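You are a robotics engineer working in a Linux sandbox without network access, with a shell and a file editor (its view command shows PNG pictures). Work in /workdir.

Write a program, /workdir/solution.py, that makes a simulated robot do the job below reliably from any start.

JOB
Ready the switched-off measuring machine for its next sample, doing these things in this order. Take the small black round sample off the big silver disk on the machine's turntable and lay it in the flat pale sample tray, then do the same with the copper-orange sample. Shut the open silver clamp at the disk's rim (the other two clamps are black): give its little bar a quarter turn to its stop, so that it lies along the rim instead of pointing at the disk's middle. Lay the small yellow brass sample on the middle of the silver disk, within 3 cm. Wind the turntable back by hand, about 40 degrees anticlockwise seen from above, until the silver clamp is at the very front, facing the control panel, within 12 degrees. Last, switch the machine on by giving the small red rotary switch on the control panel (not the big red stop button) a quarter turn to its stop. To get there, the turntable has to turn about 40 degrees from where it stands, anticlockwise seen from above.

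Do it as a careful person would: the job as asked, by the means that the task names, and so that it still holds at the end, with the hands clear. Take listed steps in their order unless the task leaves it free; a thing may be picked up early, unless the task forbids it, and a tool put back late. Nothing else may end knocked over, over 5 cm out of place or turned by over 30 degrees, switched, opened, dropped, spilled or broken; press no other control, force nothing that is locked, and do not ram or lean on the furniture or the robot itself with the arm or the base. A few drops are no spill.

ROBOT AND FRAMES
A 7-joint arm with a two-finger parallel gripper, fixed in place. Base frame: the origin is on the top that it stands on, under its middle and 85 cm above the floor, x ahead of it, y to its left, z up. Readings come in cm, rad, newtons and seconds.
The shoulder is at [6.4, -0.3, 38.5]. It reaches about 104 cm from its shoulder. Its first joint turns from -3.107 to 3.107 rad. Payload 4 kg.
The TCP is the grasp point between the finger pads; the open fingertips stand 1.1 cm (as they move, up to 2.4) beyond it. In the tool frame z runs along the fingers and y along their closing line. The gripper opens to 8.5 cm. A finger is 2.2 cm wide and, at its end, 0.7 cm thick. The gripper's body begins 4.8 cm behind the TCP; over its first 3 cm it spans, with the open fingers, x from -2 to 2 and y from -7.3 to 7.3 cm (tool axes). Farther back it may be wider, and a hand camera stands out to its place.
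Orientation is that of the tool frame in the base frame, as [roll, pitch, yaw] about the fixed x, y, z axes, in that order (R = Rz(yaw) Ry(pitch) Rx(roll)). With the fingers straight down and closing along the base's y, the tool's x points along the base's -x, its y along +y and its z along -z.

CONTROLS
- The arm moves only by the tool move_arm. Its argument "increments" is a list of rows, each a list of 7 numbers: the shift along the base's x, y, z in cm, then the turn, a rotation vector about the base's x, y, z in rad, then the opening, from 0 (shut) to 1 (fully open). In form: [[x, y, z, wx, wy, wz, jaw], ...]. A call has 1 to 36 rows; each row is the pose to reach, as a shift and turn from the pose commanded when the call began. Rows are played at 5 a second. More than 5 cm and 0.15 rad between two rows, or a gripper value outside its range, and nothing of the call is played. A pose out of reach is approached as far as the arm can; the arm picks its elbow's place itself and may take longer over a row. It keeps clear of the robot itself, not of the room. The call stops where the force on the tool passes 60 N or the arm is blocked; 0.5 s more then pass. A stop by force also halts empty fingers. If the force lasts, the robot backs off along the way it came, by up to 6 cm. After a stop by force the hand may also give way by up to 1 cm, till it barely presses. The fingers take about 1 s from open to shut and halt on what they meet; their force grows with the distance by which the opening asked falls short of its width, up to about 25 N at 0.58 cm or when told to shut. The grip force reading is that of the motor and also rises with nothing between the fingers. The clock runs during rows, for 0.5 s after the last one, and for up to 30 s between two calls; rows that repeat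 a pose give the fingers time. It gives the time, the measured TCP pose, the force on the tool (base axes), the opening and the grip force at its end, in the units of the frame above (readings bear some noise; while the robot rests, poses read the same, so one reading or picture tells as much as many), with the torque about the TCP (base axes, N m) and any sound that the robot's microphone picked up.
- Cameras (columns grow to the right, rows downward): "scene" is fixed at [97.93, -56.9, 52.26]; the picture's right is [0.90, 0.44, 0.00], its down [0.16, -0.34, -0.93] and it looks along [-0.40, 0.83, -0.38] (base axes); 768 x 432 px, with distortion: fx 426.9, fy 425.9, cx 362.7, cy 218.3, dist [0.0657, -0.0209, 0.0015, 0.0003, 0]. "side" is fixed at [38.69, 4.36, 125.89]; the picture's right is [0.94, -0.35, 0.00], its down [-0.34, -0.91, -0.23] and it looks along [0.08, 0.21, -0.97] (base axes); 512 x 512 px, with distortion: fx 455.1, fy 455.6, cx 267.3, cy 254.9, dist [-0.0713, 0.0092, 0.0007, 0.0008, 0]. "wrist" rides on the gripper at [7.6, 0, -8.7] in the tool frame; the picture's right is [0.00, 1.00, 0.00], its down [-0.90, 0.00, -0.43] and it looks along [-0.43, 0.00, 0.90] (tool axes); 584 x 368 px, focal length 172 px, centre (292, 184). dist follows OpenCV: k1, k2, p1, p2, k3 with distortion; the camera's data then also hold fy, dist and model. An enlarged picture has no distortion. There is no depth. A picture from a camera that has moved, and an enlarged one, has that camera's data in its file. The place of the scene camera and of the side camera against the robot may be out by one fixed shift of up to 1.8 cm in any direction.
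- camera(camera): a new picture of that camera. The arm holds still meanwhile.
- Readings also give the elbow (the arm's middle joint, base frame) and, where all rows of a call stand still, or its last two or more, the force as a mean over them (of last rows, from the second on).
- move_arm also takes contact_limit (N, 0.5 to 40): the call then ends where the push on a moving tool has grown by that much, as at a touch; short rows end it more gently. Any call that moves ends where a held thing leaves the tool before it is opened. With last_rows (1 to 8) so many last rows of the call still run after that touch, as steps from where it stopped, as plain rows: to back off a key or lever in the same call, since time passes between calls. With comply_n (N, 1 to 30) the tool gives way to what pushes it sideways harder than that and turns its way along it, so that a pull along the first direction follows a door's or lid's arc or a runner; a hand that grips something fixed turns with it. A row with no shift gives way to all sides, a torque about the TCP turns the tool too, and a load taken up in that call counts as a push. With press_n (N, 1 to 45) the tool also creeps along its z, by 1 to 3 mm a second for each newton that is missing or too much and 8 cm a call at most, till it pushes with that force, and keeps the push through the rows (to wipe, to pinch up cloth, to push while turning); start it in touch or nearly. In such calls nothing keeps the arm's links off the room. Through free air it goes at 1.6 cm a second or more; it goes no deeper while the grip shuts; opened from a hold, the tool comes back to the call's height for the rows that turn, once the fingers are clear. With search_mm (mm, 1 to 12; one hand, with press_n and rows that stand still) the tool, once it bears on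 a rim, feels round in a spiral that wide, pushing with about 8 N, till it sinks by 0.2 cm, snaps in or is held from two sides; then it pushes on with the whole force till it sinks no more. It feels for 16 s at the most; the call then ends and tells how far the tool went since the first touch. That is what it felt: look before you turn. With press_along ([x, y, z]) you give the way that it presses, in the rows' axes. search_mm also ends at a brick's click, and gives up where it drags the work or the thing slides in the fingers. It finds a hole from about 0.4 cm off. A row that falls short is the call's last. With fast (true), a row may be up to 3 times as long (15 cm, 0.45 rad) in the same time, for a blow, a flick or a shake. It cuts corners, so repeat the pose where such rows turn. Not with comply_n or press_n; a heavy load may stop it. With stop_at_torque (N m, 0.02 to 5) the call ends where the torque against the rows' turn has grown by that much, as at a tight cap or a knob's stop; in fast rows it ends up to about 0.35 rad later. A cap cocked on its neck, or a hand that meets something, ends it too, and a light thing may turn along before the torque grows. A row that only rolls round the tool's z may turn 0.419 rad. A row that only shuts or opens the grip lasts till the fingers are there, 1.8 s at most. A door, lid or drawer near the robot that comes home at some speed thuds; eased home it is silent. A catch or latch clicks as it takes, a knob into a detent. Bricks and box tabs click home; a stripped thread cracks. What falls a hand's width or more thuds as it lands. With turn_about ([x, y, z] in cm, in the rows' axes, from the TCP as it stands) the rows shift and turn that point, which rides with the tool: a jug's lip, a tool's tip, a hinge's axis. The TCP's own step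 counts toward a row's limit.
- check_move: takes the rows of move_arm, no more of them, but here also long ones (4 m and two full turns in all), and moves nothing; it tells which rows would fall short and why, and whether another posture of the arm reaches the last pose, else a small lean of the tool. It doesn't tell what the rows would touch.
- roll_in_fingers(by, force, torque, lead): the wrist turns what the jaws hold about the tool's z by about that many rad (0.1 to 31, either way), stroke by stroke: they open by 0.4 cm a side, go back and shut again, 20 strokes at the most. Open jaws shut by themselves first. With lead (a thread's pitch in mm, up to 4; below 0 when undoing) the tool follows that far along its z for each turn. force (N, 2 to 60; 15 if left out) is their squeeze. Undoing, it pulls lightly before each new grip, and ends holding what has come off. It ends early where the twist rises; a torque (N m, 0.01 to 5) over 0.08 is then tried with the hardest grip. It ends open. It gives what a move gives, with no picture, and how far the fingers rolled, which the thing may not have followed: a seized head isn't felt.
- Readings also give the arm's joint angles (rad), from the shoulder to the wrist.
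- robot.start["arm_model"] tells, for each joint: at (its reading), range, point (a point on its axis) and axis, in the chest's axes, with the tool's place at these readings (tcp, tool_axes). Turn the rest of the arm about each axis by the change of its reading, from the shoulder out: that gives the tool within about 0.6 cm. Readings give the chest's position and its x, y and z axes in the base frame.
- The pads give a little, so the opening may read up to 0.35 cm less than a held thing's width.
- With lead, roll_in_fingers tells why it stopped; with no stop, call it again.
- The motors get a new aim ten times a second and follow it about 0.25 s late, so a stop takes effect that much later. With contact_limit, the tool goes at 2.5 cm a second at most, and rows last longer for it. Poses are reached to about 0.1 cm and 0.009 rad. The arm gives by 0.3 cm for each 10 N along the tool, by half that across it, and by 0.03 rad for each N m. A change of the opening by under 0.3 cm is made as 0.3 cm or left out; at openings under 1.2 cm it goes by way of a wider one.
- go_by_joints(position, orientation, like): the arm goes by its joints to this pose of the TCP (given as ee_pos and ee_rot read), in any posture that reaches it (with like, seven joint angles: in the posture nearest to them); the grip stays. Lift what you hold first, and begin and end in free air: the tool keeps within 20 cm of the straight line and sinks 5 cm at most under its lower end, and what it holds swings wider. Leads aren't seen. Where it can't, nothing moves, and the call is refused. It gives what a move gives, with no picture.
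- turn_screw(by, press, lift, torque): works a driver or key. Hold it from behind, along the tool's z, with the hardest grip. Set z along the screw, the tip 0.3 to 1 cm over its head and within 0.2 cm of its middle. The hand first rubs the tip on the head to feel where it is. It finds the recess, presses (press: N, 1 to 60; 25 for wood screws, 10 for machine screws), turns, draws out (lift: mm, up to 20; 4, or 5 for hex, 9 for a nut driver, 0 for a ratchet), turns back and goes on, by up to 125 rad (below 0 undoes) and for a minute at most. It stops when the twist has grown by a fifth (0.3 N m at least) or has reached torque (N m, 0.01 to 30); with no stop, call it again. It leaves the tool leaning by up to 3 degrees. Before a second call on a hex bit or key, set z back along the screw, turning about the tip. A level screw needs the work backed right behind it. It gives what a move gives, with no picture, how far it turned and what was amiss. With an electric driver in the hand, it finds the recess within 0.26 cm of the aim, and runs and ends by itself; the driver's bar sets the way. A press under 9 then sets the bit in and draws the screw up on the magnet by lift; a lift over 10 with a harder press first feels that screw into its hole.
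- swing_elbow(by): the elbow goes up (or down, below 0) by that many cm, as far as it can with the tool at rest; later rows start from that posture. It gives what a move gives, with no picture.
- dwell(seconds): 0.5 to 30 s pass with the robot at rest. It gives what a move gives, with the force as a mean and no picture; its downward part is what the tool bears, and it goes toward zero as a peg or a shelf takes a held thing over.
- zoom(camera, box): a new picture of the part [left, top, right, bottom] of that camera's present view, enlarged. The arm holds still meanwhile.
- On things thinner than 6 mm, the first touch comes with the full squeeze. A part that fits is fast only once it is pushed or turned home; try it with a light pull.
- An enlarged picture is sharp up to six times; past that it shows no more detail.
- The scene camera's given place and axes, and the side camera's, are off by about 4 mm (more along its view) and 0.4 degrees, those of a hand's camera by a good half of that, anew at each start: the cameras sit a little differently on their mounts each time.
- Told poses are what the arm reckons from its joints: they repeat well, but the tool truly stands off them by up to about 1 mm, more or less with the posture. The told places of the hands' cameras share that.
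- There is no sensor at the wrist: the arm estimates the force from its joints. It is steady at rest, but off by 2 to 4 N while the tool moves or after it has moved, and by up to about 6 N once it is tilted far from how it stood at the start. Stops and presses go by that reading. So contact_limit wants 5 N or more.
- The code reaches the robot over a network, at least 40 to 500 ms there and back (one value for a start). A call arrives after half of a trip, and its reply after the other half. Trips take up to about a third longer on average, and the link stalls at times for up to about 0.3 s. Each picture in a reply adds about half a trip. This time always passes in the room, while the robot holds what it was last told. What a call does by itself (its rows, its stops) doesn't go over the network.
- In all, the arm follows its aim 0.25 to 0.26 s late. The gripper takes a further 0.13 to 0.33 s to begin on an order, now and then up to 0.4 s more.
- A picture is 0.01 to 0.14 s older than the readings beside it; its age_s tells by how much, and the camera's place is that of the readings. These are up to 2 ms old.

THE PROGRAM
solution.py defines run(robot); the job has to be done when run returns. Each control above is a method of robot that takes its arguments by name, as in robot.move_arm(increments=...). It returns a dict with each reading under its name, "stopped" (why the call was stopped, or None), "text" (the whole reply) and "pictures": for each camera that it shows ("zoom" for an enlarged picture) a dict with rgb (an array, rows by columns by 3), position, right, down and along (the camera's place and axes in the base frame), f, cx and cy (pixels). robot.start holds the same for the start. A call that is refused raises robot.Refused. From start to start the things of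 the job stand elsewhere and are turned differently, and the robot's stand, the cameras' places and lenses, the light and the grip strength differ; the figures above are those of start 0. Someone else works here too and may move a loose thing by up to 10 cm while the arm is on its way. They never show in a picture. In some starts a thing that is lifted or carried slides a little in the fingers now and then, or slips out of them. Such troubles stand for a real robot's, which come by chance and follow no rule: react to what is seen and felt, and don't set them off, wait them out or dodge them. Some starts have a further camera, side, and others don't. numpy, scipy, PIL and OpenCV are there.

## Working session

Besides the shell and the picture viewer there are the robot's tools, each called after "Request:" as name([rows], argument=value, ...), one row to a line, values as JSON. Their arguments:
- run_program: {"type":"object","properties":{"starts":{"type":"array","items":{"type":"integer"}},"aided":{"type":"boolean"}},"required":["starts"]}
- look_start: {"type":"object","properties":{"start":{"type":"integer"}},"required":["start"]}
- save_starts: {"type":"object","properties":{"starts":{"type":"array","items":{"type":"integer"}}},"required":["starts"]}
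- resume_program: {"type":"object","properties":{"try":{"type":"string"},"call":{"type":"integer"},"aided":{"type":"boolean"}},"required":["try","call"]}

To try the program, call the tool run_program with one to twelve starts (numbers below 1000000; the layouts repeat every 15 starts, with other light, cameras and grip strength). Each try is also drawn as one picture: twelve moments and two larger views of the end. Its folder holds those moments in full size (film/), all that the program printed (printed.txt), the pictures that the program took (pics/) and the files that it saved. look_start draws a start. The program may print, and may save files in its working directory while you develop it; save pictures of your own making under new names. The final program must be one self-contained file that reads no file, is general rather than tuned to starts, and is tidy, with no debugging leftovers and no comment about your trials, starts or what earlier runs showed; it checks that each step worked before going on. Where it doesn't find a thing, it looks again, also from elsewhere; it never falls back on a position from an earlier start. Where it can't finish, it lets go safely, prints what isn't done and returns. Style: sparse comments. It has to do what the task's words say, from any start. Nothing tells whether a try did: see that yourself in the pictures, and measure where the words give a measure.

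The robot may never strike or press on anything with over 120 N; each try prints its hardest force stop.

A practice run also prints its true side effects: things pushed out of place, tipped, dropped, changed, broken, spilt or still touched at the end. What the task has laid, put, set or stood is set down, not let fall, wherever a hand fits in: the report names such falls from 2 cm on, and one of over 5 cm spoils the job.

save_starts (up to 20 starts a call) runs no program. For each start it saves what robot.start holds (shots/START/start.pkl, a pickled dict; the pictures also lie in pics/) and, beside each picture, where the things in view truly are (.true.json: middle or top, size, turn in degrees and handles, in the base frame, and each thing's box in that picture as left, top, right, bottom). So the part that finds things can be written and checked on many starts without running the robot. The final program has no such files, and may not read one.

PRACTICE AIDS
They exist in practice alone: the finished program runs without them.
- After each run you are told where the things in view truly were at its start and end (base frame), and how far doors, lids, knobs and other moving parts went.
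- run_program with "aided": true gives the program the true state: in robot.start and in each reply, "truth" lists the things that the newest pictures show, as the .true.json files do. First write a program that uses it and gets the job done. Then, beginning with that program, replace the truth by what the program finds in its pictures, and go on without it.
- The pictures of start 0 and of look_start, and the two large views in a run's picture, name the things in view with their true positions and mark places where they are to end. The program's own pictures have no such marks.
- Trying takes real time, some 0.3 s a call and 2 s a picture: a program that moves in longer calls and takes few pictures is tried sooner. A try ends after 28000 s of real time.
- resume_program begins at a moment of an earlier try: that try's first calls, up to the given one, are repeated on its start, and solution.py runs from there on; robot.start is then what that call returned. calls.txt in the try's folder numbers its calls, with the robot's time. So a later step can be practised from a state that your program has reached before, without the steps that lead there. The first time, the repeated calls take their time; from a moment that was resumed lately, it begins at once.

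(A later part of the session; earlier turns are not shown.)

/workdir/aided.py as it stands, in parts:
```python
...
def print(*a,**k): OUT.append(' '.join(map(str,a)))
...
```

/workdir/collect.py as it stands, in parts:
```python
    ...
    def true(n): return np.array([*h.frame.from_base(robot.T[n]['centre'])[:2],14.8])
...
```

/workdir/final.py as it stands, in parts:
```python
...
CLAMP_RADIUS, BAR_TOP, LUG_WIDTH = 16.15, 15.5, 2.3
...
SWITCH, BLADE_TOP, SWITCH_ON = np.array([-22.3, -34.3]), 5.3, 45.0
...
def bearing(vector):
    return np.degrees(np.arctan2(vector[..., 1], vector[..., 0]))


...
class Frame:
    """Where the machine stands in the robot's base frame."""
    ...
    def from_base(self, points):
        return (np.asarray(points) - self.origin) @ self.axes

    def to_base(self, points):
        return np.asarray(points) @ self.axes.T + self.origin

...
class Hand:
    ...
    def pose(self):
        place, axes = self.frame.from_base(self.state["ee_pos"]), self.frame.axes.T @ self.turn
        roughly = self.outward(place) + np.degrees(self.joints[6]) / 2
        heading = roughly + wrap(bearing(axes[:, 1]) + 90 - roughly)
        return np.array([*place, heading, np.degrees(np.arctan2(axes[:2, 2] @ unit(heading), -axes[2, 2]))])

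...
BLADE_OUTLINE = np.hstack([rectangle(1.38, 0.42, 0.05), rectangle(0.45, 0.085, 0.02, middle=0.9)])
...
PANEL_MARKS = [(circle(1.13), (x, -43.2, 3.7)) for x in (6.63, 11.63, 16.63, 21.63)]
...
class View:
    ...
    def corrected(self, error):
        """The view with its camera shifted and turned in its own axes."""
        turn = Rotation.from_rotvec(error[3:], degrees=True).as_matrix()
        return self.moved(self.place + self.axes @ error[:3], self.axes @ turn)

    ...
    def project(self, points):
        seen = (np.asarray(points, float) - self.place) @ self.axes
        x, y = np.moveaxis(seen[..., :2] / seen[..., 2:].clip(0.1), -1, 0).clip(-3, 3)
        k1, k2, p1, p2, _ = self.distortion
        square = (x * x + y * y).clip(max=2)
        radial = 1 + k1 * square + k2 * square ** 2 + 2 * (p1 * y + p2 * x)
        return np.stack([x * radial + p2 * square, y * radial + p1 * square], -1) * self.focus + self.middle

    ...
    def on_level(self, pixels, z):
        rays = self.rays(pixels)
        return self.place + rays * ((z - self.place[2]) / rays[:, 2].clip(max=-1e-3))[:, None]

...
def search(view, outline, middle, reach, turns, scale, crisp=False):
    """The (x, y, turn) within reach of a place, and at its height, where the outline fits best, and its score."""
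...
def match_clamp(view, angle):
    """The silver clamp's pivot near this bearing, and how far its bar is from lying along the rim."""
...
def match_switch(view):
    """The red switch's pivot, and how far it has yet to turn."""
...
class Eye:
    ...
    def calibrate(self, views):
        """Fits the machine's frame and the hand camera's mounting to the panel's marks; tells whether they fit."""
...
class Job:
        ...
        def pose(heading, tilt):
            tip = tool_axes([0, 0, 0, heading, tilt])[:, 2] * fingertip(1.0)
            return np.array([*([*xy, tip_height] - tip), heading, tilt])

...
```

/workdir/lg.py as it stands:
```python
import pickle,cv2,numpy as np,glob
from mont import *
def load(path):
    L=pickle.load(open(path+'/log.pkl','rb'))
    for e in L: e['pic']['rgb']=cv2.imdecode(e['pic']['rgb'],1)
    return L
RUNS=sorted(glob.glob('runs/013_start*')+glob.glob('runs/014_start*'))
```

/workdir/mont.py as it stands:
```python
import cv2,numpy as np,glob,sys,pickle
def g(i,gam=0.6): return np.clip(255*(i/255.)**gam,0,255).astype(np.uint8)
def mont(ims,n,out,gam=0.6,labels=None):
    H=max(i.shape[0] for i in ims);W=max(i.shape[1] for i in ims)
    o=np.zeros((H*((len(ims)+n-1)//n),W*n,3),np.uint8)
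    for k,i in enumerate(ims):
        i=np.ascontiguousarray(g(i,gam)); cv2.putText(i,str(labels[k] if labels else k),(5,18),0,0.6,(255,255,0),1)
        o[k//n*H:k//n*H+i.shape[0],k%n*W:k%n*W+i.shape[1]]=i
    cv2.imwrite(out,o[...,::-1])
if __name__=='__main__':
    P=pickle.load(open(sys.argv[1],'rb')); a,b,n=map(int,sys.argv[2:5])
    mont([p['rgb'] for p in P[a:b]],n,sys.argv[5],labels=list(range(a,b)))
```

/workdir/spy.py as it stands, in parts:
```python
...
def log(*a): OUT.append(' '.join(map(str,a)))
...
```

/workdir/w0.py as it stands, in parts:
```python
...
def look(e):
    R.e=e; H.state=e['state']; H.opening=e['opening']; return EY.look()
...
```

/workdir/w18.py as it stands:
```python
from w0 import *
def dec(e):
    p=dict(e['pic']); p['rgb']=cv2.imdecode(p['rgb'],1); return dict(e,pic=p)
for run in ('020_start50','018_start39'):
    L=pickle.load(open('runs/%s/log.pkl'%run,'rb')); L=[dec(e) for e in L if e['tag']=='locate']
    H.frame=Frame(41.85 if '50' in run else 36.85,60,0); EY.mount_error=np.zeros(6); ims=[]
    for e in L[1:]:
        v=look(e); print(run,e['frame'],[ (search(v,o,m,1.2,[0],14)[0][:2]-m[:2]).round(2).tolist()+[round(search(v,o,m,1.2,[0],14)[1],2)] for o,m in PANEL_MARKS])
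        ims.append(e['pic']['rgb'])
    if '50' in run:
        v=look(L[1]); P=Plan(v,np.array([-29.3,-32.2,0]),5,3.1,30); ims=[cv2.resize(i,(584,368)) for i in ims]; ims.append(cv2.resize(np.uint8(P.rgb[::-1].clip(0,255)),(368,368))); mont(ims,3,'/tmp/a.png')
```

```bash
cd /workdir && cat > w19.py <<'E'
import json,glob,pickle,numpy as np
for s in sorted(map(int,[p.split('/')[1] for p in glob.glob('shots/*')])):
    T={}
    for f in glob.glob('shots/%d/pics/*.true.json'%s):
        for t in json.load(open(f))['things']: T[t['name']]=t
    if 'turntable' in T and 'mains switch' in T:
        print(s,T['turntable']['pivot'],np.round(np.subtract(T['mains switch']['pivot'],T['turntable']['pivot']),2),T['turntable']['now'])
print('--- frames of runs')
for f in sorted(glob.glob('runs/01[789]*/log.pkl')+glob.glob('runs/020*/log.pkl')):
    L=pickle.load(open(f,'rb'))
    T=L[-1]['truth']
    if 'turntable' in T: print(f,np.round(np.array(L[-1]['frame'])-[*T['turntable']['pivot'][:2],0],2),np.round(L[-1]['err'],2), np.round(np.subtract(T['mains switch']['pivot'],T['turntable']['pivot']),2))
E
python3 w19.py; cat w0.py
```

```text
0 [41.8, 60.0, 13.1] [-22.3 -34.3 -10.1] -40.0
1 [41.8, 60.0, 13.1] [-22.3 -34.3 -10.1] -40.0
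2 [41.8, 60.0, 13.1] [-22.3 -34.3 -10.1] -40.0
3 [41.8, 60.0, 13.1] [-22.3 -34.3 -10.1] -40.0
4 [41.8, 60.0, 13.1] [-22.3 -34.3 -10.1] -40.0
5 [41.8, 60.0, 13.1] [-22.3 -34.3 -10.1] -40.0
6 [36.8, 60.0, 13.1] [-22.3 -34.3 -10.1] -40.0
7 [36.8, 60.0, 13.1] [-22.3 -34.3 -10.1] -40.0
8 [41.8, 60.0, 13.1] [-22.3 -34.3 -10.1] -40.0
9 [36.8, 60.0, 13.1] [-22.3 -34.3 -10.1] -40.0
10 [36.8, 60.0, 13.1] [-22.3 -34.3 -10.1] -40.0
11 [36.8, 60.0, 13.1] [-22.3 -34.3 -10.1] -40.0
12 [36.8, 60.0, 13.1] [-22.3 -34.3 -10.1] -40.0
13 [60.0, -36.8, 13.1] [-34.3  22.3 -10.1] -40.0
14 [72.0, 12.9, 13.1] [-40.   -8.5 -10.1] -40.0
100 [36.8, 60.0, 13.1] [-22.3 -34.3 -10.1] -40.0
101 [36.8, 60.0, 13.1] [-22.3 -34.3 -10.1] -40.0
102 [36.8, 60.0, 13.1] [-22.3 -34.3 -10.1] -40.0
103 [60.0, -36.8, 13.1] [-34.3  22.3 -10.1] -40.0
104 [72.0, 12.9, 13.1] [-40.   -8.5 -10.1] -40.0
105 [41.8, 60.0, 13.1] [-22.3 -34.3 -10.1] -40.0
106 [41.8, 60.0, 13.1] [-22.3 -34.3 -10.1] -40.0
107 [41.8, 60.0, 13.1] [-22.3 -34.3 -10.1] -40.0
108 [41.8, 60.0, 13.1] [-22.3 -34.3 -10.1] -40.0
109 [41.8, 60.0, 13.1] [-22.3 -34.3 -10.1] -40.0
110 [41.8, 60.0, 13.1] [-22.3 -34.3 -10.1] -40.0
111 [36.8, 60.0, 13.1] [-22.3 -34.3 -10.1] -40.0
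112 [36.8, 60.0, 13.1] [-22.3 -34.3 -10.1] -40.0
113 [41.8, 60.0, 13.1] [-22.3 -34.3 -10.1] -40.0
114 [36.8, 60.0, 13.1] [-22.3 -34.3 -10.1] -40.0
115 [36.8, 60.0, 13.1] [-22.3 -34.3 -10.1] -40.0
116 [36.8, 60.0, 13.1] [-22.3 -34.3 -10.1] -40.0
117 [36.8, 60.0, 13.1] [-22.3 -34.3 -10.1] -40.0
118 [60.0, -36.8, 13.1] [-34.3  22.3 -10.1] -40.0
119 [72.0, 12.9, 13.1] [-40.   -8.5 -10.1] -40.0
--- frames of runs
runs/017_start30/log.pkl [-0.25  0.03  0.07] [0.18 0.12 0.02 0.07 0.03 0.01] [-22.4 -34.3 -10.1]
runs/017_start31/log.pkl [-0.04  0.23 -0.09] [ 0.02  0.11  0.18  0.12  0.07 -0.15] [-22.4 -34.3 -10.1]
runs/017_start32/log.pkl [ 0.11 -0.05 -0.14] [-0.02 -0.04  0.19 -0.02  0.08 -0.01] [-22.4 -34.3 -10.1]
runs/017_start33/log.pkl [ 0.12 -0.03 -0.11] [ 0.09  0.02  0.09 -0.04  0.15 -0.14] [-22.4 -34.3 -10.1]
runs/017_start34/log.pkl [ 0.22  0.13 -0.15] [ 0.18 -0.28 -0.17 -0.09  0.24 -0.14] [-22.4 -34.3 -10.1]
runs/017_start35/log.pkl [-0.13  0.16  0.08] [-0.15  0.16  0.12 -0.02  0.01 -0.22] [-22.4 -34.3 -10.1]
runs/017_start36/log.pkl [-0.23  0.06  0.14] [ 0.06 -0.1   0.44  0.03 -0.07 -0.11] [-22.4 -34.3 -10.1]
runs/017_start37/log.pkl [ 0.01  0.05 -0.21] [-0.06 -0.03 -0.54 -0.09 -0.09  0.  ] [-22.4 -34.3 -10.1]
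runs/018_start38/log.pkl [-0.1  -0.11 -0.07] [ 0.01  0.18  0.65  0.18  0.14 -0.16] [-22.4 -34.3 -10.1]
runs/018_start39/log.pkl [ 0.31  0.1  -0.27] [-0.05  0.09  0.34 -0.   -0.02 -0.14] [-22.4 -34.3 -10.1]
runs/018_start40/log.pkl [-0.2   0.18  0.01] [-0.24  0.16 -0.38  0.1  -0.11 -0.21] [-22.4 -34.3 -10.1]
runs/018_start41/log.pkl [-0.05  0.1  -0.06] [ 0.03  0.01  0.03 -0.02  0.14  0.05] [-22.3 -34.3 -10.1]
runs/018_start42/log.pkl [ 0.14  0.03 -0.09] [-0.1   0.19  0.52 -0.07 -0.11  0.15] [-22.4 -34.3 -10.1]
runs/018_start43/log.pkl [ 9.000e-02 -1.000e-02 -9.007e+01] [-0.04  0.01  0.23  0.08 -0.1  -0.09] [-34.3  22.5 -10.1]
runs/018_start44/log.pkl [ -0.1    0.25 -44.89] [ 0.02  0.18  0.05  0.27 -0.17  0.04] [-40.1  -8.4 -10.1]
runs/019_start45/log.pkl [-0.18  0.    0.02] [-0.09 -0.06  0.78 -0.02  0.01 -0.02] [-22.4 -34.3 -10.1]
runs/019_start46/log.pkl [ 0.12 -0.06 -0.06] [ 0.07 -0.24  0.23  0.06  0.04 -0.06] [-22.4 -34.3 -10.1]
runs/019_start47/log.pkl [-0.18 -0.07  0.1 ] [ 0.09  0.04 -0.73 -0.08  0.14  0.01] [-22.4 -34.3 -10.1]
runs/019_start48/log.pkl [-0.09 -0.    0.05] [ 0.09 -0.07  0.14  0.11  0.05 -0.02] [-22.3 -34.3 -10.1]
runs/020_start49/log.pkl [-0.14  0.03  0.02] [ 0.08 -0.13  0.15  0.1  -0.02 -0.09] [-22.4 -34.3 -10.1]
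runs/020_start50/log.pkl [ 0.8   0.01 -0.54] [ 0.08 -0.07 -0.27 -0.13  0.01  0.08] [-22.4 -34.3 -10.1]
runs/020_start51/log.pkl [-0.1   0.   -0.02] [-0.09 -0.01  0.14  0.01 -0.14 -0.05] [-22.3 -34.3 -10.1]
runs/020_start56/log.pkl [ 0.15  0.17 -0.1 ] [-0.09  0.19  0.07  0.06 -0.04  0.1 ] [-22.3 -34.3 -10.1]
import pickle,glob,sys,time,os,collections
exec(''.join(open('src/'+n+'.py').read() for n in ('a_head','b_hand','c_eye','d_job')))
np.set_printoptions(precision=2,suppress=True,linewidth=200)
from lg import load,RUNS
from rc import start
from mont import mont
NAMES={'black':'graphite sample','copper':'copper sample','brass':'brass sample','alumina':'alumina sample','steel':'steel sample'}
class Replay:
    def __init__(s): s.start=start(0)
    def zoom(s,**k): return {'pictures':{'zoom':s.e['pic']}}
R=Replay(); H=Hand(R); EY=Eye(R,H)
def look(e):
    R.e=e; H.state=e['state']; H.opening=e['opening']; return EY.look()
def setup(L):
    EY.mount_error=np.zeros(6); H.frame=Frame(*L[0]['frame']).then(Frame(2,-2,2))
    H.frame=H.frame.then(match_panel(look(L[0]))); ok=EY.calibrate([look(e) for e in L[:4]]); assert ok
def tpos(e,n): return Frame(*e['frame']).from_base(e['truth'][n]['centre'])
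```

```bash
cd /workdir && grep -E "find_switch|find_clamp|spot_machine|calibrate|frame" runs/020_start50/log.txt; echo; grep -E "find_switch|find_clamp|spot_machine|calibrate|frame" runs/018_start39/log.txt; python3 w18.py; python3 - <<'E'
import pickle
L=pickle.load(open('/workdir/runs/020_start50/log.pkl','rb'))
for e in L[:6]: print(e['tag'],e['frame'],e['state']['ee_pos'],e['state']['ee_rot'],e['state']['joint angles'],{k:v for k,v in e['pic'].items() if k!='rgb'})
for k,v in L[-1]['truth'].items(): print(k,{a:b for a,b in v.items() if a in('centre','pivot','top','now')})
E
```

```text
 spot_machine -> Frame[42.16 60.06 -0.29] #0 t=0.0 (0.0s)
 calibrate -> True #12 t=23.7 (0.5s)
 find_clamp -> ([-11.24 -11.98],91.31) #18 t=35.2 (2.3s)
find_clamp -> ([-11.23 -11.96],91.69) #119 t=233.2 (1.9s)
find_clamp -> ([-11.26 -12.  ],1.73) #128 t=257.3 (1.6s)
find_clamp -> ([-11.27 -11.99],1.39) #164 t=335.3 (2.6s)
find_clamp -> ([  0.22 -16.16],0.92) #188 t=374.9 (2.0s)
find_switch -> ([-22.65 -34.21],89.40) #191 t=379.6 (1.6s)
find_switch -> ([-22.54 -34.25],0.19) #201 t=403.8 (1.7s)
frame [42.7  60.01 -0.54] [ 0.08 -0.07 -0.27 -0.13  0.01  0.08] strangers [array([-3.03, -3.15,  0.25]), array([-6.25,  3.08,  0.25])] samples {'black': array([ 56.92, -55.16,   0.25]), 'copper': array([ 52.77, -51.12,   0.25]), 'brass': array([ 0.18, -0.25, 14.8 ])}

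 spot_machine -> Frame[36.48 60.14  0.38] #0 t=0.0 (0.1s)
 calibrate -> True #12 t=22.7 (0.5s)
 find_clamp -> ([-11.18 -12.09],90.98) #18 t=33.8 (2.4s)
find_clamp -> ([-11.19 -12.1 ],90.41) #75 t=153.3 (1.9s)
find_clamp -> ([-11.23 -12.11],1.02) #84 t=176.0 (1.7s)
find_clamp -> ([-11.24 -12.11],1.12) #116 t=241.9 (2.6s)
find_clamp -> ([ -0.31 -16.32],0.68) #139 t=278.9 (2.2s)
find_switch -> ([-22.5  -34.45],90.02) #142 t=283.3 (1.7s)
find_switch -> ([-22.43 -34.47],0.25) #152 t=306.4 (1.9s)
frame [37.21 60.1  -0.27] [-0.05  0.09  0.34 -0.   -0.02 -0.14] strangers [array([3.46, 2.73, 0.25]), array([ 6.52, -3.38,  0.25])] samples {'black': array([ 50.62, -55.2 ,   0.25]), 'copper': array([ 46.15, -55.49,   0.25]), 'brass': array([ 0.18, -0.1 , 14.8 ])}
020_start50 (np.float64(42.47173548207068), np.float64(60.042786560492914), np.float64(-0.5105731833254438)) [[0.26, -0.01, np.float64(0.91)], [0.13, -0.05, np.float64(0.71)], [0.2, -0.1, np.float64(0.68)], [0.24, -0.17, np.float64(0.77)], [0.24, -0.19, np.float64(0.57)], [0.74, 0.2, np.float64(0.79)]]
020_start50 (np.float64(42.47173548207068), np.float64(60.042786560492914), np.float64(-0.5105731833254438)) [[0.41, -0.12, np.float64(0.79)], [0.37, -0.13, np.float64(0.72)], [0.31, -0.2, np.float64(0.72)], [0.28, -0.23, np.float64(0.84)], [0.33, -0.35, np.float64(0.56)], [-0.36, -1.14, np.float64(0.0)]]
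020_start50 (np.float64(42.47173548207068), np.float64(60.042786560492914), np.float64(-0.5105731833254438)) [[0.47, -0.04, np.float64(0.83)], [0.4, -0.07, np.float64(0.88)], [0.31, -0.09, np.float64(0.91)], [0.26, -0.11, np.float64(0.89)], [0.34, -0.17, np.float64(0.58)], [-0.36, -1.14, np.float64(0.0)]]
020_start50 (np.float64(42.47173548207068), np.float64(60.042786560492914), np.float64(-0.5105731833254438)) [[0.46, -0.07, np.float64(0.81)], [0.39, -0.04, np.float64(0.63)], [0.35, -0.12, np.float64(0.75)], [0.38, -0.1, np.float64(0.88)], [0.4, -0.13, np.float64(0.61)], [-0.36, -1.14, np.float64(0.0)]]
018_start39 (np.float64(37.45733976752185), np.float64(60.181993809547976), np.float64(-0.3686604814417791)) [[0.26, 0.07, np.float64(0.98)], [0.25, 0.07, np.float64(0.69)], [0.3, 0.04, np.float64(0.75)], [0.57, -0.0, np.float64(0.78)], [0.54, 0.06, np.float64(0.56)], [0.0, 0.52, np.float64(0.97)]]
018_start39 (np.float64(37.45733976752185), np.float64(60.181993809547976), np.float64(-0.3686604814417791)) [[0.1, 0.23, np.float64(0.78)], [0.22, 0.23, np.float64(0.69)], [0.35, 0.17, np.float64(0.73)], [0.47, 0.18, np.float64(0.83)], [0.41, 0.2, np.float64(0.6)], [-0.36, -1.14, np.float64(0.0)]]
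018_start39 (np.float64(37.45733976752185), np.float64(60.181993809547976), np.float64(-0.3686604814417791)) [[0.15, 0.0, np.float64(0.7)], [0.27, -0.0, np.float64(0.63)], [0.35, -0.04, np.float64(0.83)], [0.49, -0.04, np.float64(0.82)], [0.45, 0.04, np.float64(0.59)], [-0.36, -1.14, np.float64(0.0)]]
018_start39 (np.float64(37.45733976752185), np.float64(60.181993809547976), np.float64(-0.3686604814417791)) [[0.26, 0.14, np.float64(0.71)], [0.32, 0.15, np.float64(0.63)], [0.34, -0.01, np.float64(0.69)], [0.46, 0.08, np.float64(0.86)], [0.42, 0.13, np.float64(0.64)], [-0.36, -1.14, np.float64(0.0)]]
locate (np.float64(42.15611043885616), np.float64(60.05644216284906), np.float64(-0.29213070837678856)) [42.06, 16.04, 22.05] [-3.138, -0.44, 1.389] [0.075, 0.426, -0.016, 2.162, -0.813, 0.592, 1.997] {'position': array([42.75, 19.2 , 33.16]), 'right': array([ 0.9838, -0.1793, -0.0039]), 'down': array([-0.1793, -0.9838,  0.0047]), 'along': array([-0.0047, -0.004 , -1.    ]), 'f': 172.5, 'cx': 292.0, 'cy': 184.0, 'age_s': 0.021}
locate (np.float64(42.47173548207068), np.float64(60.042786560492914), np.float64(-0.5105731833254438)) [42.01, 16.03, 22.01] [3.138, -0.433, 1.393] [0.082, 0.424, -0.014, 2.166, -0.812, 0.581, 1.993] {'position': array([42.69, 19.29, 33.19]), 'right': array([ 0.9839, -0.1788,  0.0022]), 'down': array([-0.1788, -0.9838,  0.0115]), 'along': array([ 1.000e-04, -1.180e-02, -9.999e-01]), 'f': 198.4, 'cx': 300.1, 'cy': 202.4, 'age_s': 0.049}
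locate (np.float64(42.47173548207068), np.float64(60.042786560492914), np.float64(-0.5105731833254438)) [54.03, 6.89, 12.91] [-3.135, -0.782, 1.204] [-0.518, 0.927, -0.283, 1.923, -1.126, 0.627, 2.592] {'position': array([53.92,  6.26, 24.53]), 'right': array([ 0.9348, -0.3551, -0.0039]), 'down': array([-0.3363, -0.8816, -0.3313]), 'along': array([ 0.1142,  0.311 , -0.9435]), 'f': 460.0, 'cx': 338.7, 'cy': 256.0, 'age_s': 0.03}
locate (np.float64(42.47173548207068), np.float64(60.042786560492914), np.float64(-0.5105731833254438)) [50.97, 15.05, 14.02] [-3.136, -0.268, -0.005] [0.436, 0.651, 0.075, 2.025, 0.229, 0.222, -0.604] {'position': array([56.07, 15.09, 24.53]), 'right': array([-0.0037, -1.    , -0.0048]), 'down': array([-0.9845,  0.0029,  0.1753]), 'along': array([-0.1753,  0.0054, -0.9845]), 'f': 343.1, 'cx': 356.6, 'cy': 268.5, 'age_s': 0.023}
locate (np.float64(42.47173548207068), np.float64(60.042786560492914), np.float64(-0.5105731833254438)) [49.97, 4.94, 25.05] [3.136, -0.347, 0.077] [0.014, 0.335, -0.14, 2.112, 0.209, 0.358, -0.246] {'position': array([54.26,  5.42, 35.9 ]), 'right': array([ 0.0734, -0.9973,  0.0058]), 'down': array([-0.9925, -0.0724,  0.0984]), 'along': array([-0.0977, -0.013 , -0.9952]), 'f': 414.9, 'cx': 443.5, 'cy': 300.7, 'age_s': 0.052}
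survey (np.float64(42.6968704981959), np.float64(60.00777573079361), np.float64(-0.5374398665097436)) [50.2, 4.94, 24.95] [3.135, -0.346, 0.077] [0.016, 0.342, -0.138, 2.107, 0.209, 0.358, -0.246] {'position': array([54.48,  5.42, 35.82]), 'right': array([ 0.0732, -0.9973,  0.0058]), 'down': array([-0.9924, -0.0722,  0.0989]), 'along': array([-0.0982, -0.013 , -0.9951]), 'f': 274.8, 'cx': 287.2, 'cy': 293.1, 'age_s': 0.025}
graphite sample {'centre': [98.6, 4.7, 1.0]}
sample tray {'centre': [96.1, 6.0, 0.5]}
copper sample {'centre': [94.5, 8.8, 0.8]}
front disk clamp {'centre': [42.3, 43.8, 15.2], 'pivot': [42.3, 43.8, 15.2], 'now': 0.0}
brass sample {'centre': [42.5, 60.1, 15.4]}
middle of the circular disk {'top': [41.9, 60.0, 14.8]}
turntable {'centre': [41.9, 60.0, 11.2], 'pivot': [41.9, 60.0, 13.1], 'now': 3.8}
mains switch {'centre': [19.5, 25.7, 4.0], 'pivot': [19.5, 25.7, 3.0], 'now': 90.0}
jog right key {'centre': [42.2, 17.2, 3.5], 'now': -0.0}
jog up key {'centre': [38.6, 19.3, 3.5], 'now': -0.0}
jog down key {'centre': [38.6, 15.4, 3.5], 'now': -0.0}
jog left key {'centre': [35.0, 17.2, 3.5], 'now': -0.0}
home key {'centre': [48.5, 16.8, 3.5], 'now': -0.0}
speed dial {'centre': [28.8, 18.7, 4.0], 'pivot': [28.8, 18.7, 3.0], 'now': 60.0}
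zero key {'centre': [53.5, 16.8, 3.5], 'now': -0.0}
black sensor lead {'centre': [50.0, 58.0, 38.5]}
measure key {'centre': [58.5, 16.8, 3.5], 'now': -0.0}
scan key {'centre': [63.5, 16.8, 3.5], 'now': -0.0}
emergency stop {'centre': [62.8, 24.7, 5.5], 'now': -0.0}
steel sample {'centre': [89.3, 7.2, 0.8]}
spray bottle trigger {'centre': [95.3, 24.0, 22.5], 'pivot': [95.7, 24.0, 24.8], 'now': -0.0}
alumina sample {'centre': [94.0, 2.2, 0.9]}
second belt pulley {'centre': [19.5, 49.8, 11.3], 'pivot': [19.5, 49.8, 11.3], 'now': -34.0}
circular disk {'centre': [41.9, 60.0, 14.6]}
stage {'centre': [38.8, 57.1, 7.3], 'now': -0.14}
first belt pulley {'centre': [13.6, 59.8, 11.3], 'pivot': [13.6, 59.8, 11.3], 'now': -204.6}
third belt pulley {'centre': [19.4, 67.8, 11.3], 'pivot': [19.4, 67.8, 11.3], 'now': -292.9}
blue air hose {'centre': [-1.4, 49.7, 19.7]}
sensor drum {'centre': [56.0, 59.7, 29.1], 'pivot': [56.7, 56.1, 28.7], 'now': 0.0}
black filter lead {'centre': [50.6, 59.2, 39.1]}
right disk clamp {'centre': [57.9, 58.4, 15.2], 'pivot': [57.9, 58.4, 15.2], 'now': 0.0}
left disk clamp {'centre': [36.5, 75.3, 15.2], 'pivot': [36.5, 75.3, 15.2], 'now': 0.0}
grey drum cable {'centre': [65.1, 69.3, 21.5]}
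spray bottle {'centre': [99.0, 24.0, 13.5]}
gold-coated disk {'centre': [121.0, 7.5, 6.3]}
arm head {'centre': [22.0, 65.3, 44.2], 'now': 0.0}
axis dial {'centre': [19.2, 18.7, 4.0], 'pivot': [19.2, 18.7, 3.0], 'now': 0.0}
microfibre cloth {'centre': [-2.2, 21.4, 0.3]}
```

```bash
cd /workdir && cat > w20.py <<'E'
from w0 import *
def dec(e):
    p=dict(e['pic']); p['rgb']=cv2.imdecode(p['rgb'],1); return dict(e,pic=p)
def turned(o,a): return o*np.exp(1j*np.radians(a))
res=[]
BASE=list(PANEL_MARKS)
for f in sorted(glob.glob('runs/01[789]*/log.pkl')+glob.glob('runs/020*/log.pkl')):
    A=pickle.load(open(f,'rb'))
    L=[dec(e) for e in A if e['tag']=='locate']; S=[dec(e) for e in A if e['tag']=='find_switch'][:1]; C=[dec(e) for e in A if e['tag']=='find_clamp'][:1]
    if not S: continue
    T=A[-1]['truth']; piv=np.array(T['turntable']['pivot']); 
    yaw=round(A[-1]['frame'][2]/45)*45
    true=Frame(*piv[:2],yaw); row=[]
    for extra in (0,1):
        PANEL_MARKS[:]=BASE+[(turned(BLADE_OUTLINE,SWITCH_ON+270),(*SWITCH,BLADE_TOP))]*extra
        EY.mount_error=np.zeros(6); H.frame=Frame(*L[1]['frame'])
        ok=EY.calibrate([look(e) for e in L[1:5]+S*extra])
        o=true.from_base(H.frame.origin)[:2]
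        sw=match_switch(look(S[0])); cl=match_clamp(look(C[0]),-130)
        es=true.from_base(H.frame.to_base([*sw[0],0]))[:2]-SWITCH
        ec=true.from_base(H.frame.to_base([*cl[0],0]))[:2]-true.from_base(C[0]['truth']['front disk clamp']['pivot'])[:2]
        row+=[*o,H.frame.place[2]-yaw,*es,*ec]
    res.append(row); print(f[5:16],np.array(row[:7]),np.array(row[7:]))
res=np.array(res); print('mean',res.mean(0)); print('std ',res.std(0)); print('max',np.abs(res).max(0))
E
python3 w20.py
```

```text
017_start30 [-0.25  0.03  0.07 -0.31 -0.01 -0.22 -0.06] [-0.26  0.04  0.08 -0.31 -0.01 -0.22 -0.04]
017_start31 [-0.04  0.23 -0.09 -0.19  0.09 -0.15  0.03] [-0.04  0.23 -0.08 -0.19  0.09 -0.15  0.04]
017_start32 [ 0.11 -0.05 -0.14 -0.11 -0.08  0.02 -0.17] [ 0.13 -0.04 -0.17 -0.1  -0.09  0.01 -0.17]
017_start33 [ 0.12 -0.03 -0.11 -0.07 -0.1   0.03 -0.18] [ 0.14 -0.02 -0.14 -0.08 -0.1   0.03 -0.18]
017_start34 [ 0.22  0.13 -0.15 -0.03  0.11  0.12  0.04] [ 0.24  0.14 -0.19 -0.04  0.11  0.1   0.03]
017_start35 [-0.13  0.16  0.08 -0.14 -0.05 -0.07 -0.08] [-0.13  0.17  0.09 -0.15 -0.04 -0.07 -0.06]
017_start36 [-0.23  0.06  0.14 -0.31  0.09 -0.18  0.  ] [-0.16  0.06  0.06 -0.29  0.08 -0.18 -0.  ]
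017_start37 [ 0.01  0.05 -0.21 -0.17  0.   -0.09 -0.08] [ 0.04  0.06 -0.25 -0.17  0.01 -0.09 -0.08]
018_start38 [-0.1  -0.11 -0.07 -0.24 -0.19 -0.09 -0.23] [-0.21 -0.13  0.08 -0.25 -0.17 -0.08 -0.21]
018_start39 [ 0.31  0.1  -0.27 -0.05  0.05  0.07 -0.04] [ 0.32  0.11 -0.27 -0.05  0.05  0.08 -0.03]
018_start40 [-0.2   0.18  0.01 -0.2  -0.05 -0.15 -0.04] [-0.22  0.19  0.04 -0.21 -0.03 -0.15 -0.01]
018_start42 [ 0.14  0.03 -0.09 -0.03 -0.05  0.06 -0.13] [ 0.01 -0.01  0.08 -0.03 -0.04  0.06 -0.12]
018_start43 [ 0.01  0.09 -0.07 -0.15  0.04  0.05 -0.04] [ 0.03  0.09 -0.1  -0.15  0.05  0.06 -0.04]
018_start44 [-0.24  0.11  0.11 -0.2   0.04  0.02 -0.02] [-0.19  0.13  0.04 -0.21  0.03  0.03 -0.01]
019_start45 [-0.18  0.    0.02 -0.24 -0.03 -0.15 -0.17] [-0.22 -0.    0.08 -0.23 -0.04 -0.14 -0.14]
019_start46 [ 0.12 -0.06 -0.06 -0.09  0.05  0.05 -0.15] [ 0.22 -0.04 -0.19 -0.07  0.03  0.05 -0.16]
019_start47 [-0.18 -0.07  0.1  -0.24 -0.19 -0.16 -0.19] [-0.15 -0.06  0.06 -0.23 -0.2  -0.16 -0.21]
020_start49 [-0.14  0.03  0.02 -0.29  0.03 -0.16 -0.07] [-0.14  0.03  0.02 -0.29  0.03 -0.15 -0.07]
020_start50 [ 0.8   0.01 -0.54  0.13  0.32  0.45  0.03] [ 0.92  0.03 -0.69  0.14  0.28  0.45  0.02]
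mean [ 0.01  0.05 -0.07 -0.15  0.   -0.03 -0.08  0.02  0.05 -0.08 -0.15  0.   -0.03 -0.08]
std  [0.25 0.09 0.16 0.11 0.11 0.15 0.08 0.27 0.09 0.19 0.11 0.1  0.15 0.08]
max [0.8  0.23 0.54 0.31 0.32 0.45 0.23 0.92 0.23 0.69 0.31 0.28 0.45 0.21]
```

```bash
cd /workdir && cat > w21.py <<'E'
from w0 import *
def dec(e):
    p=dict(e['pic']); p['rgb']=cv2.imdecode(p['rgb'],1); return dict(e,pic=p)
for f in ['runs/020_start50/log.pkl','runs/018_start39/log.pkl','runs/017_start30/log.pkl']:
    A=pickle.load(open(f,'rb'))
    L=[dec(e) for e in A if e['tag']=='locate']; S=[dec(e) for e in A if e['tag']=='find_switch']; C=[dec(e) for e in A if e['tag']=='find_clamp']
    T=A[-1]['truth']; piv=np.array(T['turntable']['pivot']); true=Frame(41.85 if piv[0]>40 else 36.85,60,0); H.frame=true; EY.mount_error=np.zeros(6)
    sg=[]
    for e in L[1:5]:
        v=look(e)
        for o,m in PANEL_MARKS:
            p,s=search(v,o,m,1.2,[0],14)
            if s>.45: sg.append((v,v.project([*p[:2],m[2]]),np.array(m),'panel'))
    for e in S:
        v=look(e); sw=match_switch(v); sg.append((v,v.project([*sw[0],BLADE_TOP]),np.array([-22.35,-34.3,BLADE_TOP]),'switch h%.0f'%H.pose[3]))
    for e in C:
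        v=look(e); t=true.from_base(e['truth']['front disk clamp']['pivot']); cl=match_clamp(v,bearing(t)); sg.append((v,v.project([*cl[0],BAR_TOP]),np.array([*t[:2],BAR_TOP]),'clamp h%.0f'%H.pose[3]))
    def mis(err): return np.array([(v.corrected(err).on_level(px,m[2])[0]-m)[:2] for v,px,m,_ in sg])
    fit=least_squares(lambda e: np.r_[mis(e).ravel()/0.05,e/1.0],np.zeros(6))
    print(f,fit.x,np.std(mis(fit.x)))
    if '50' in f:
        for a,b,s in zip(mis(np.zeros(6)),mis(fit.x),sg): print(s[3],s[2],a,b)
E
python3 w21.py; cat runs/020_start50/printed.txt | head -30; head -20 runs/020_start50/calls.txt | cut -c1-200
```

```text
runs/020_start50/log.pkl [-0.15  0.16 -0.03  0.02 -0.08 -0.62] 0.1456166566268503
panel [  6.63 -43.2    3.7 ] [ 0.26 -0.01] [ 0.07 -0.05]
panel [ 11.63 -43.2    3.7 ] [ 0.13 -0.05] [-0.05 -0.05]
panel [ 16.63 -43.2    3.7 ] [ 0.2 -0.1] [ 0.02 -0.04]
panel [ 21.63 -43.2    3.7 ] [ 0.24 -0.18] [ 0.05 -0.06]
panel [ 20.95 -35.27   3.1 ] [ 0.25 -0.2 ] [-0.03 -0.08]
panel [-29.3 -32.2   3.1] [0.74 0.19] [ 0.34 -0.21]
panel [  6.63 -43.2    3.7 ] [ 0.41 -0.12] [ 0.16 -0.3 ]
panel [ 11.63 -43.2    3.7 ] [ 0.37 -0.13] [ 0.11 -0.24]
panel [ 16.63 -43.2    3.7 ] [ 0.31 -0.2 ] [ 0.05 -0.26]
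panel [ 21.63 -43.2    3.7 ] [ 0.28 -0.23] [ 0.02 -0.23]
panel [ 20.95 -35.27   3.1 ] [ 0.33 -0.34] [-0.01 -0.36]
panel [  6.63 -43.2    3.7 ] [ 0.47 -0.04] [0.29 0.11]
panel [ 11.63 -43.2    3.7 ] [ 0.4  -0.07] [0.23 0.14]
panel [ 16.63 -43.2    3.7 ] [ 0.31 -0.09] [0.16 0.16]
panel [ 21.63 -43.2    3.7 ] [ 0.26 -0.12] [0.13 0.19]
panel [ 20.95 -35.27   3.1 ] [ 0.34 -0.17] [0.13 0.16]
panel [  6.63 -43.2    3.7 ] [ 0.46 -0.07] [0.17 0.12]
panel [ 11.63 -43.2    3.7 ] [ 0.39 -0.04] [0.11 0.2 ]
panel [ 16.63 -43.2    3.7 ] [ 0.35 -0.13] [0.08 0.17]
panel [ 21.63 -43.2    3.7 ] [ 0.37 -0.11] [0.11 0.24]
panel [ 20.95 -35.27   3.1 ] [ 0.4  -0.13] [0.06 0.24]
switch h99 [-22.35 -34.3    5.3 ] [0.15 0.26] [-0.    0.06]
switch h100 [-22.35 -34.3    5.3 ] [0.29 0.23] [0.14 0.02]
clamp h49 [-10.95 -11.9   15.5 ] [0.36 0.04] [0.1  0.05]
clamp h46 [-10.95 -11.9   15.5 ] [0.35 0.07] [0.11 0.1 ]
clamp h46 [-10.95 -11.9   15.5 ] [0.33 0.01] [0.09 0.04]
clamp h46 [-10.95 -11.9   15.5 ] [0.33 0.03] [0.08 0.06]
clamp h90 [  0.45 -16.2   15.5 ] [ 0.38 -0.02] [ 0.18 -0.17]
runs/018_start39/log.pkl [-0.05  0.03  0.42 -0.3  -0.14 -0.4 ] 0.0636786955039898
runs/017_start30/log.pkl [ 0.29  0.03 -0.09 -0.04  0.04  0.17] 0.06992776206821998
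1 3.8 s go_by_joints
2 5.0 s move_arm
3 5.1 s zoom
4 6.5 s move_arm
5 6.6 s zoom
6 8.8 s move_arm
7 8.9 s zoom
8 12.8 s move_arm
9 21.6 s go_by_joints
10 21.8 s zoom
11 23.7 s move_arm
12 23.8 s zoom
13 25.7 s move_arm
14 25.8 s zoom
15 29.5 s move_arm
16 29.6 s zoom
17 35.2 s move_arm
18 35.3 s zoom
19 37.4 s move_arm
20 39.9 s move_arm
```

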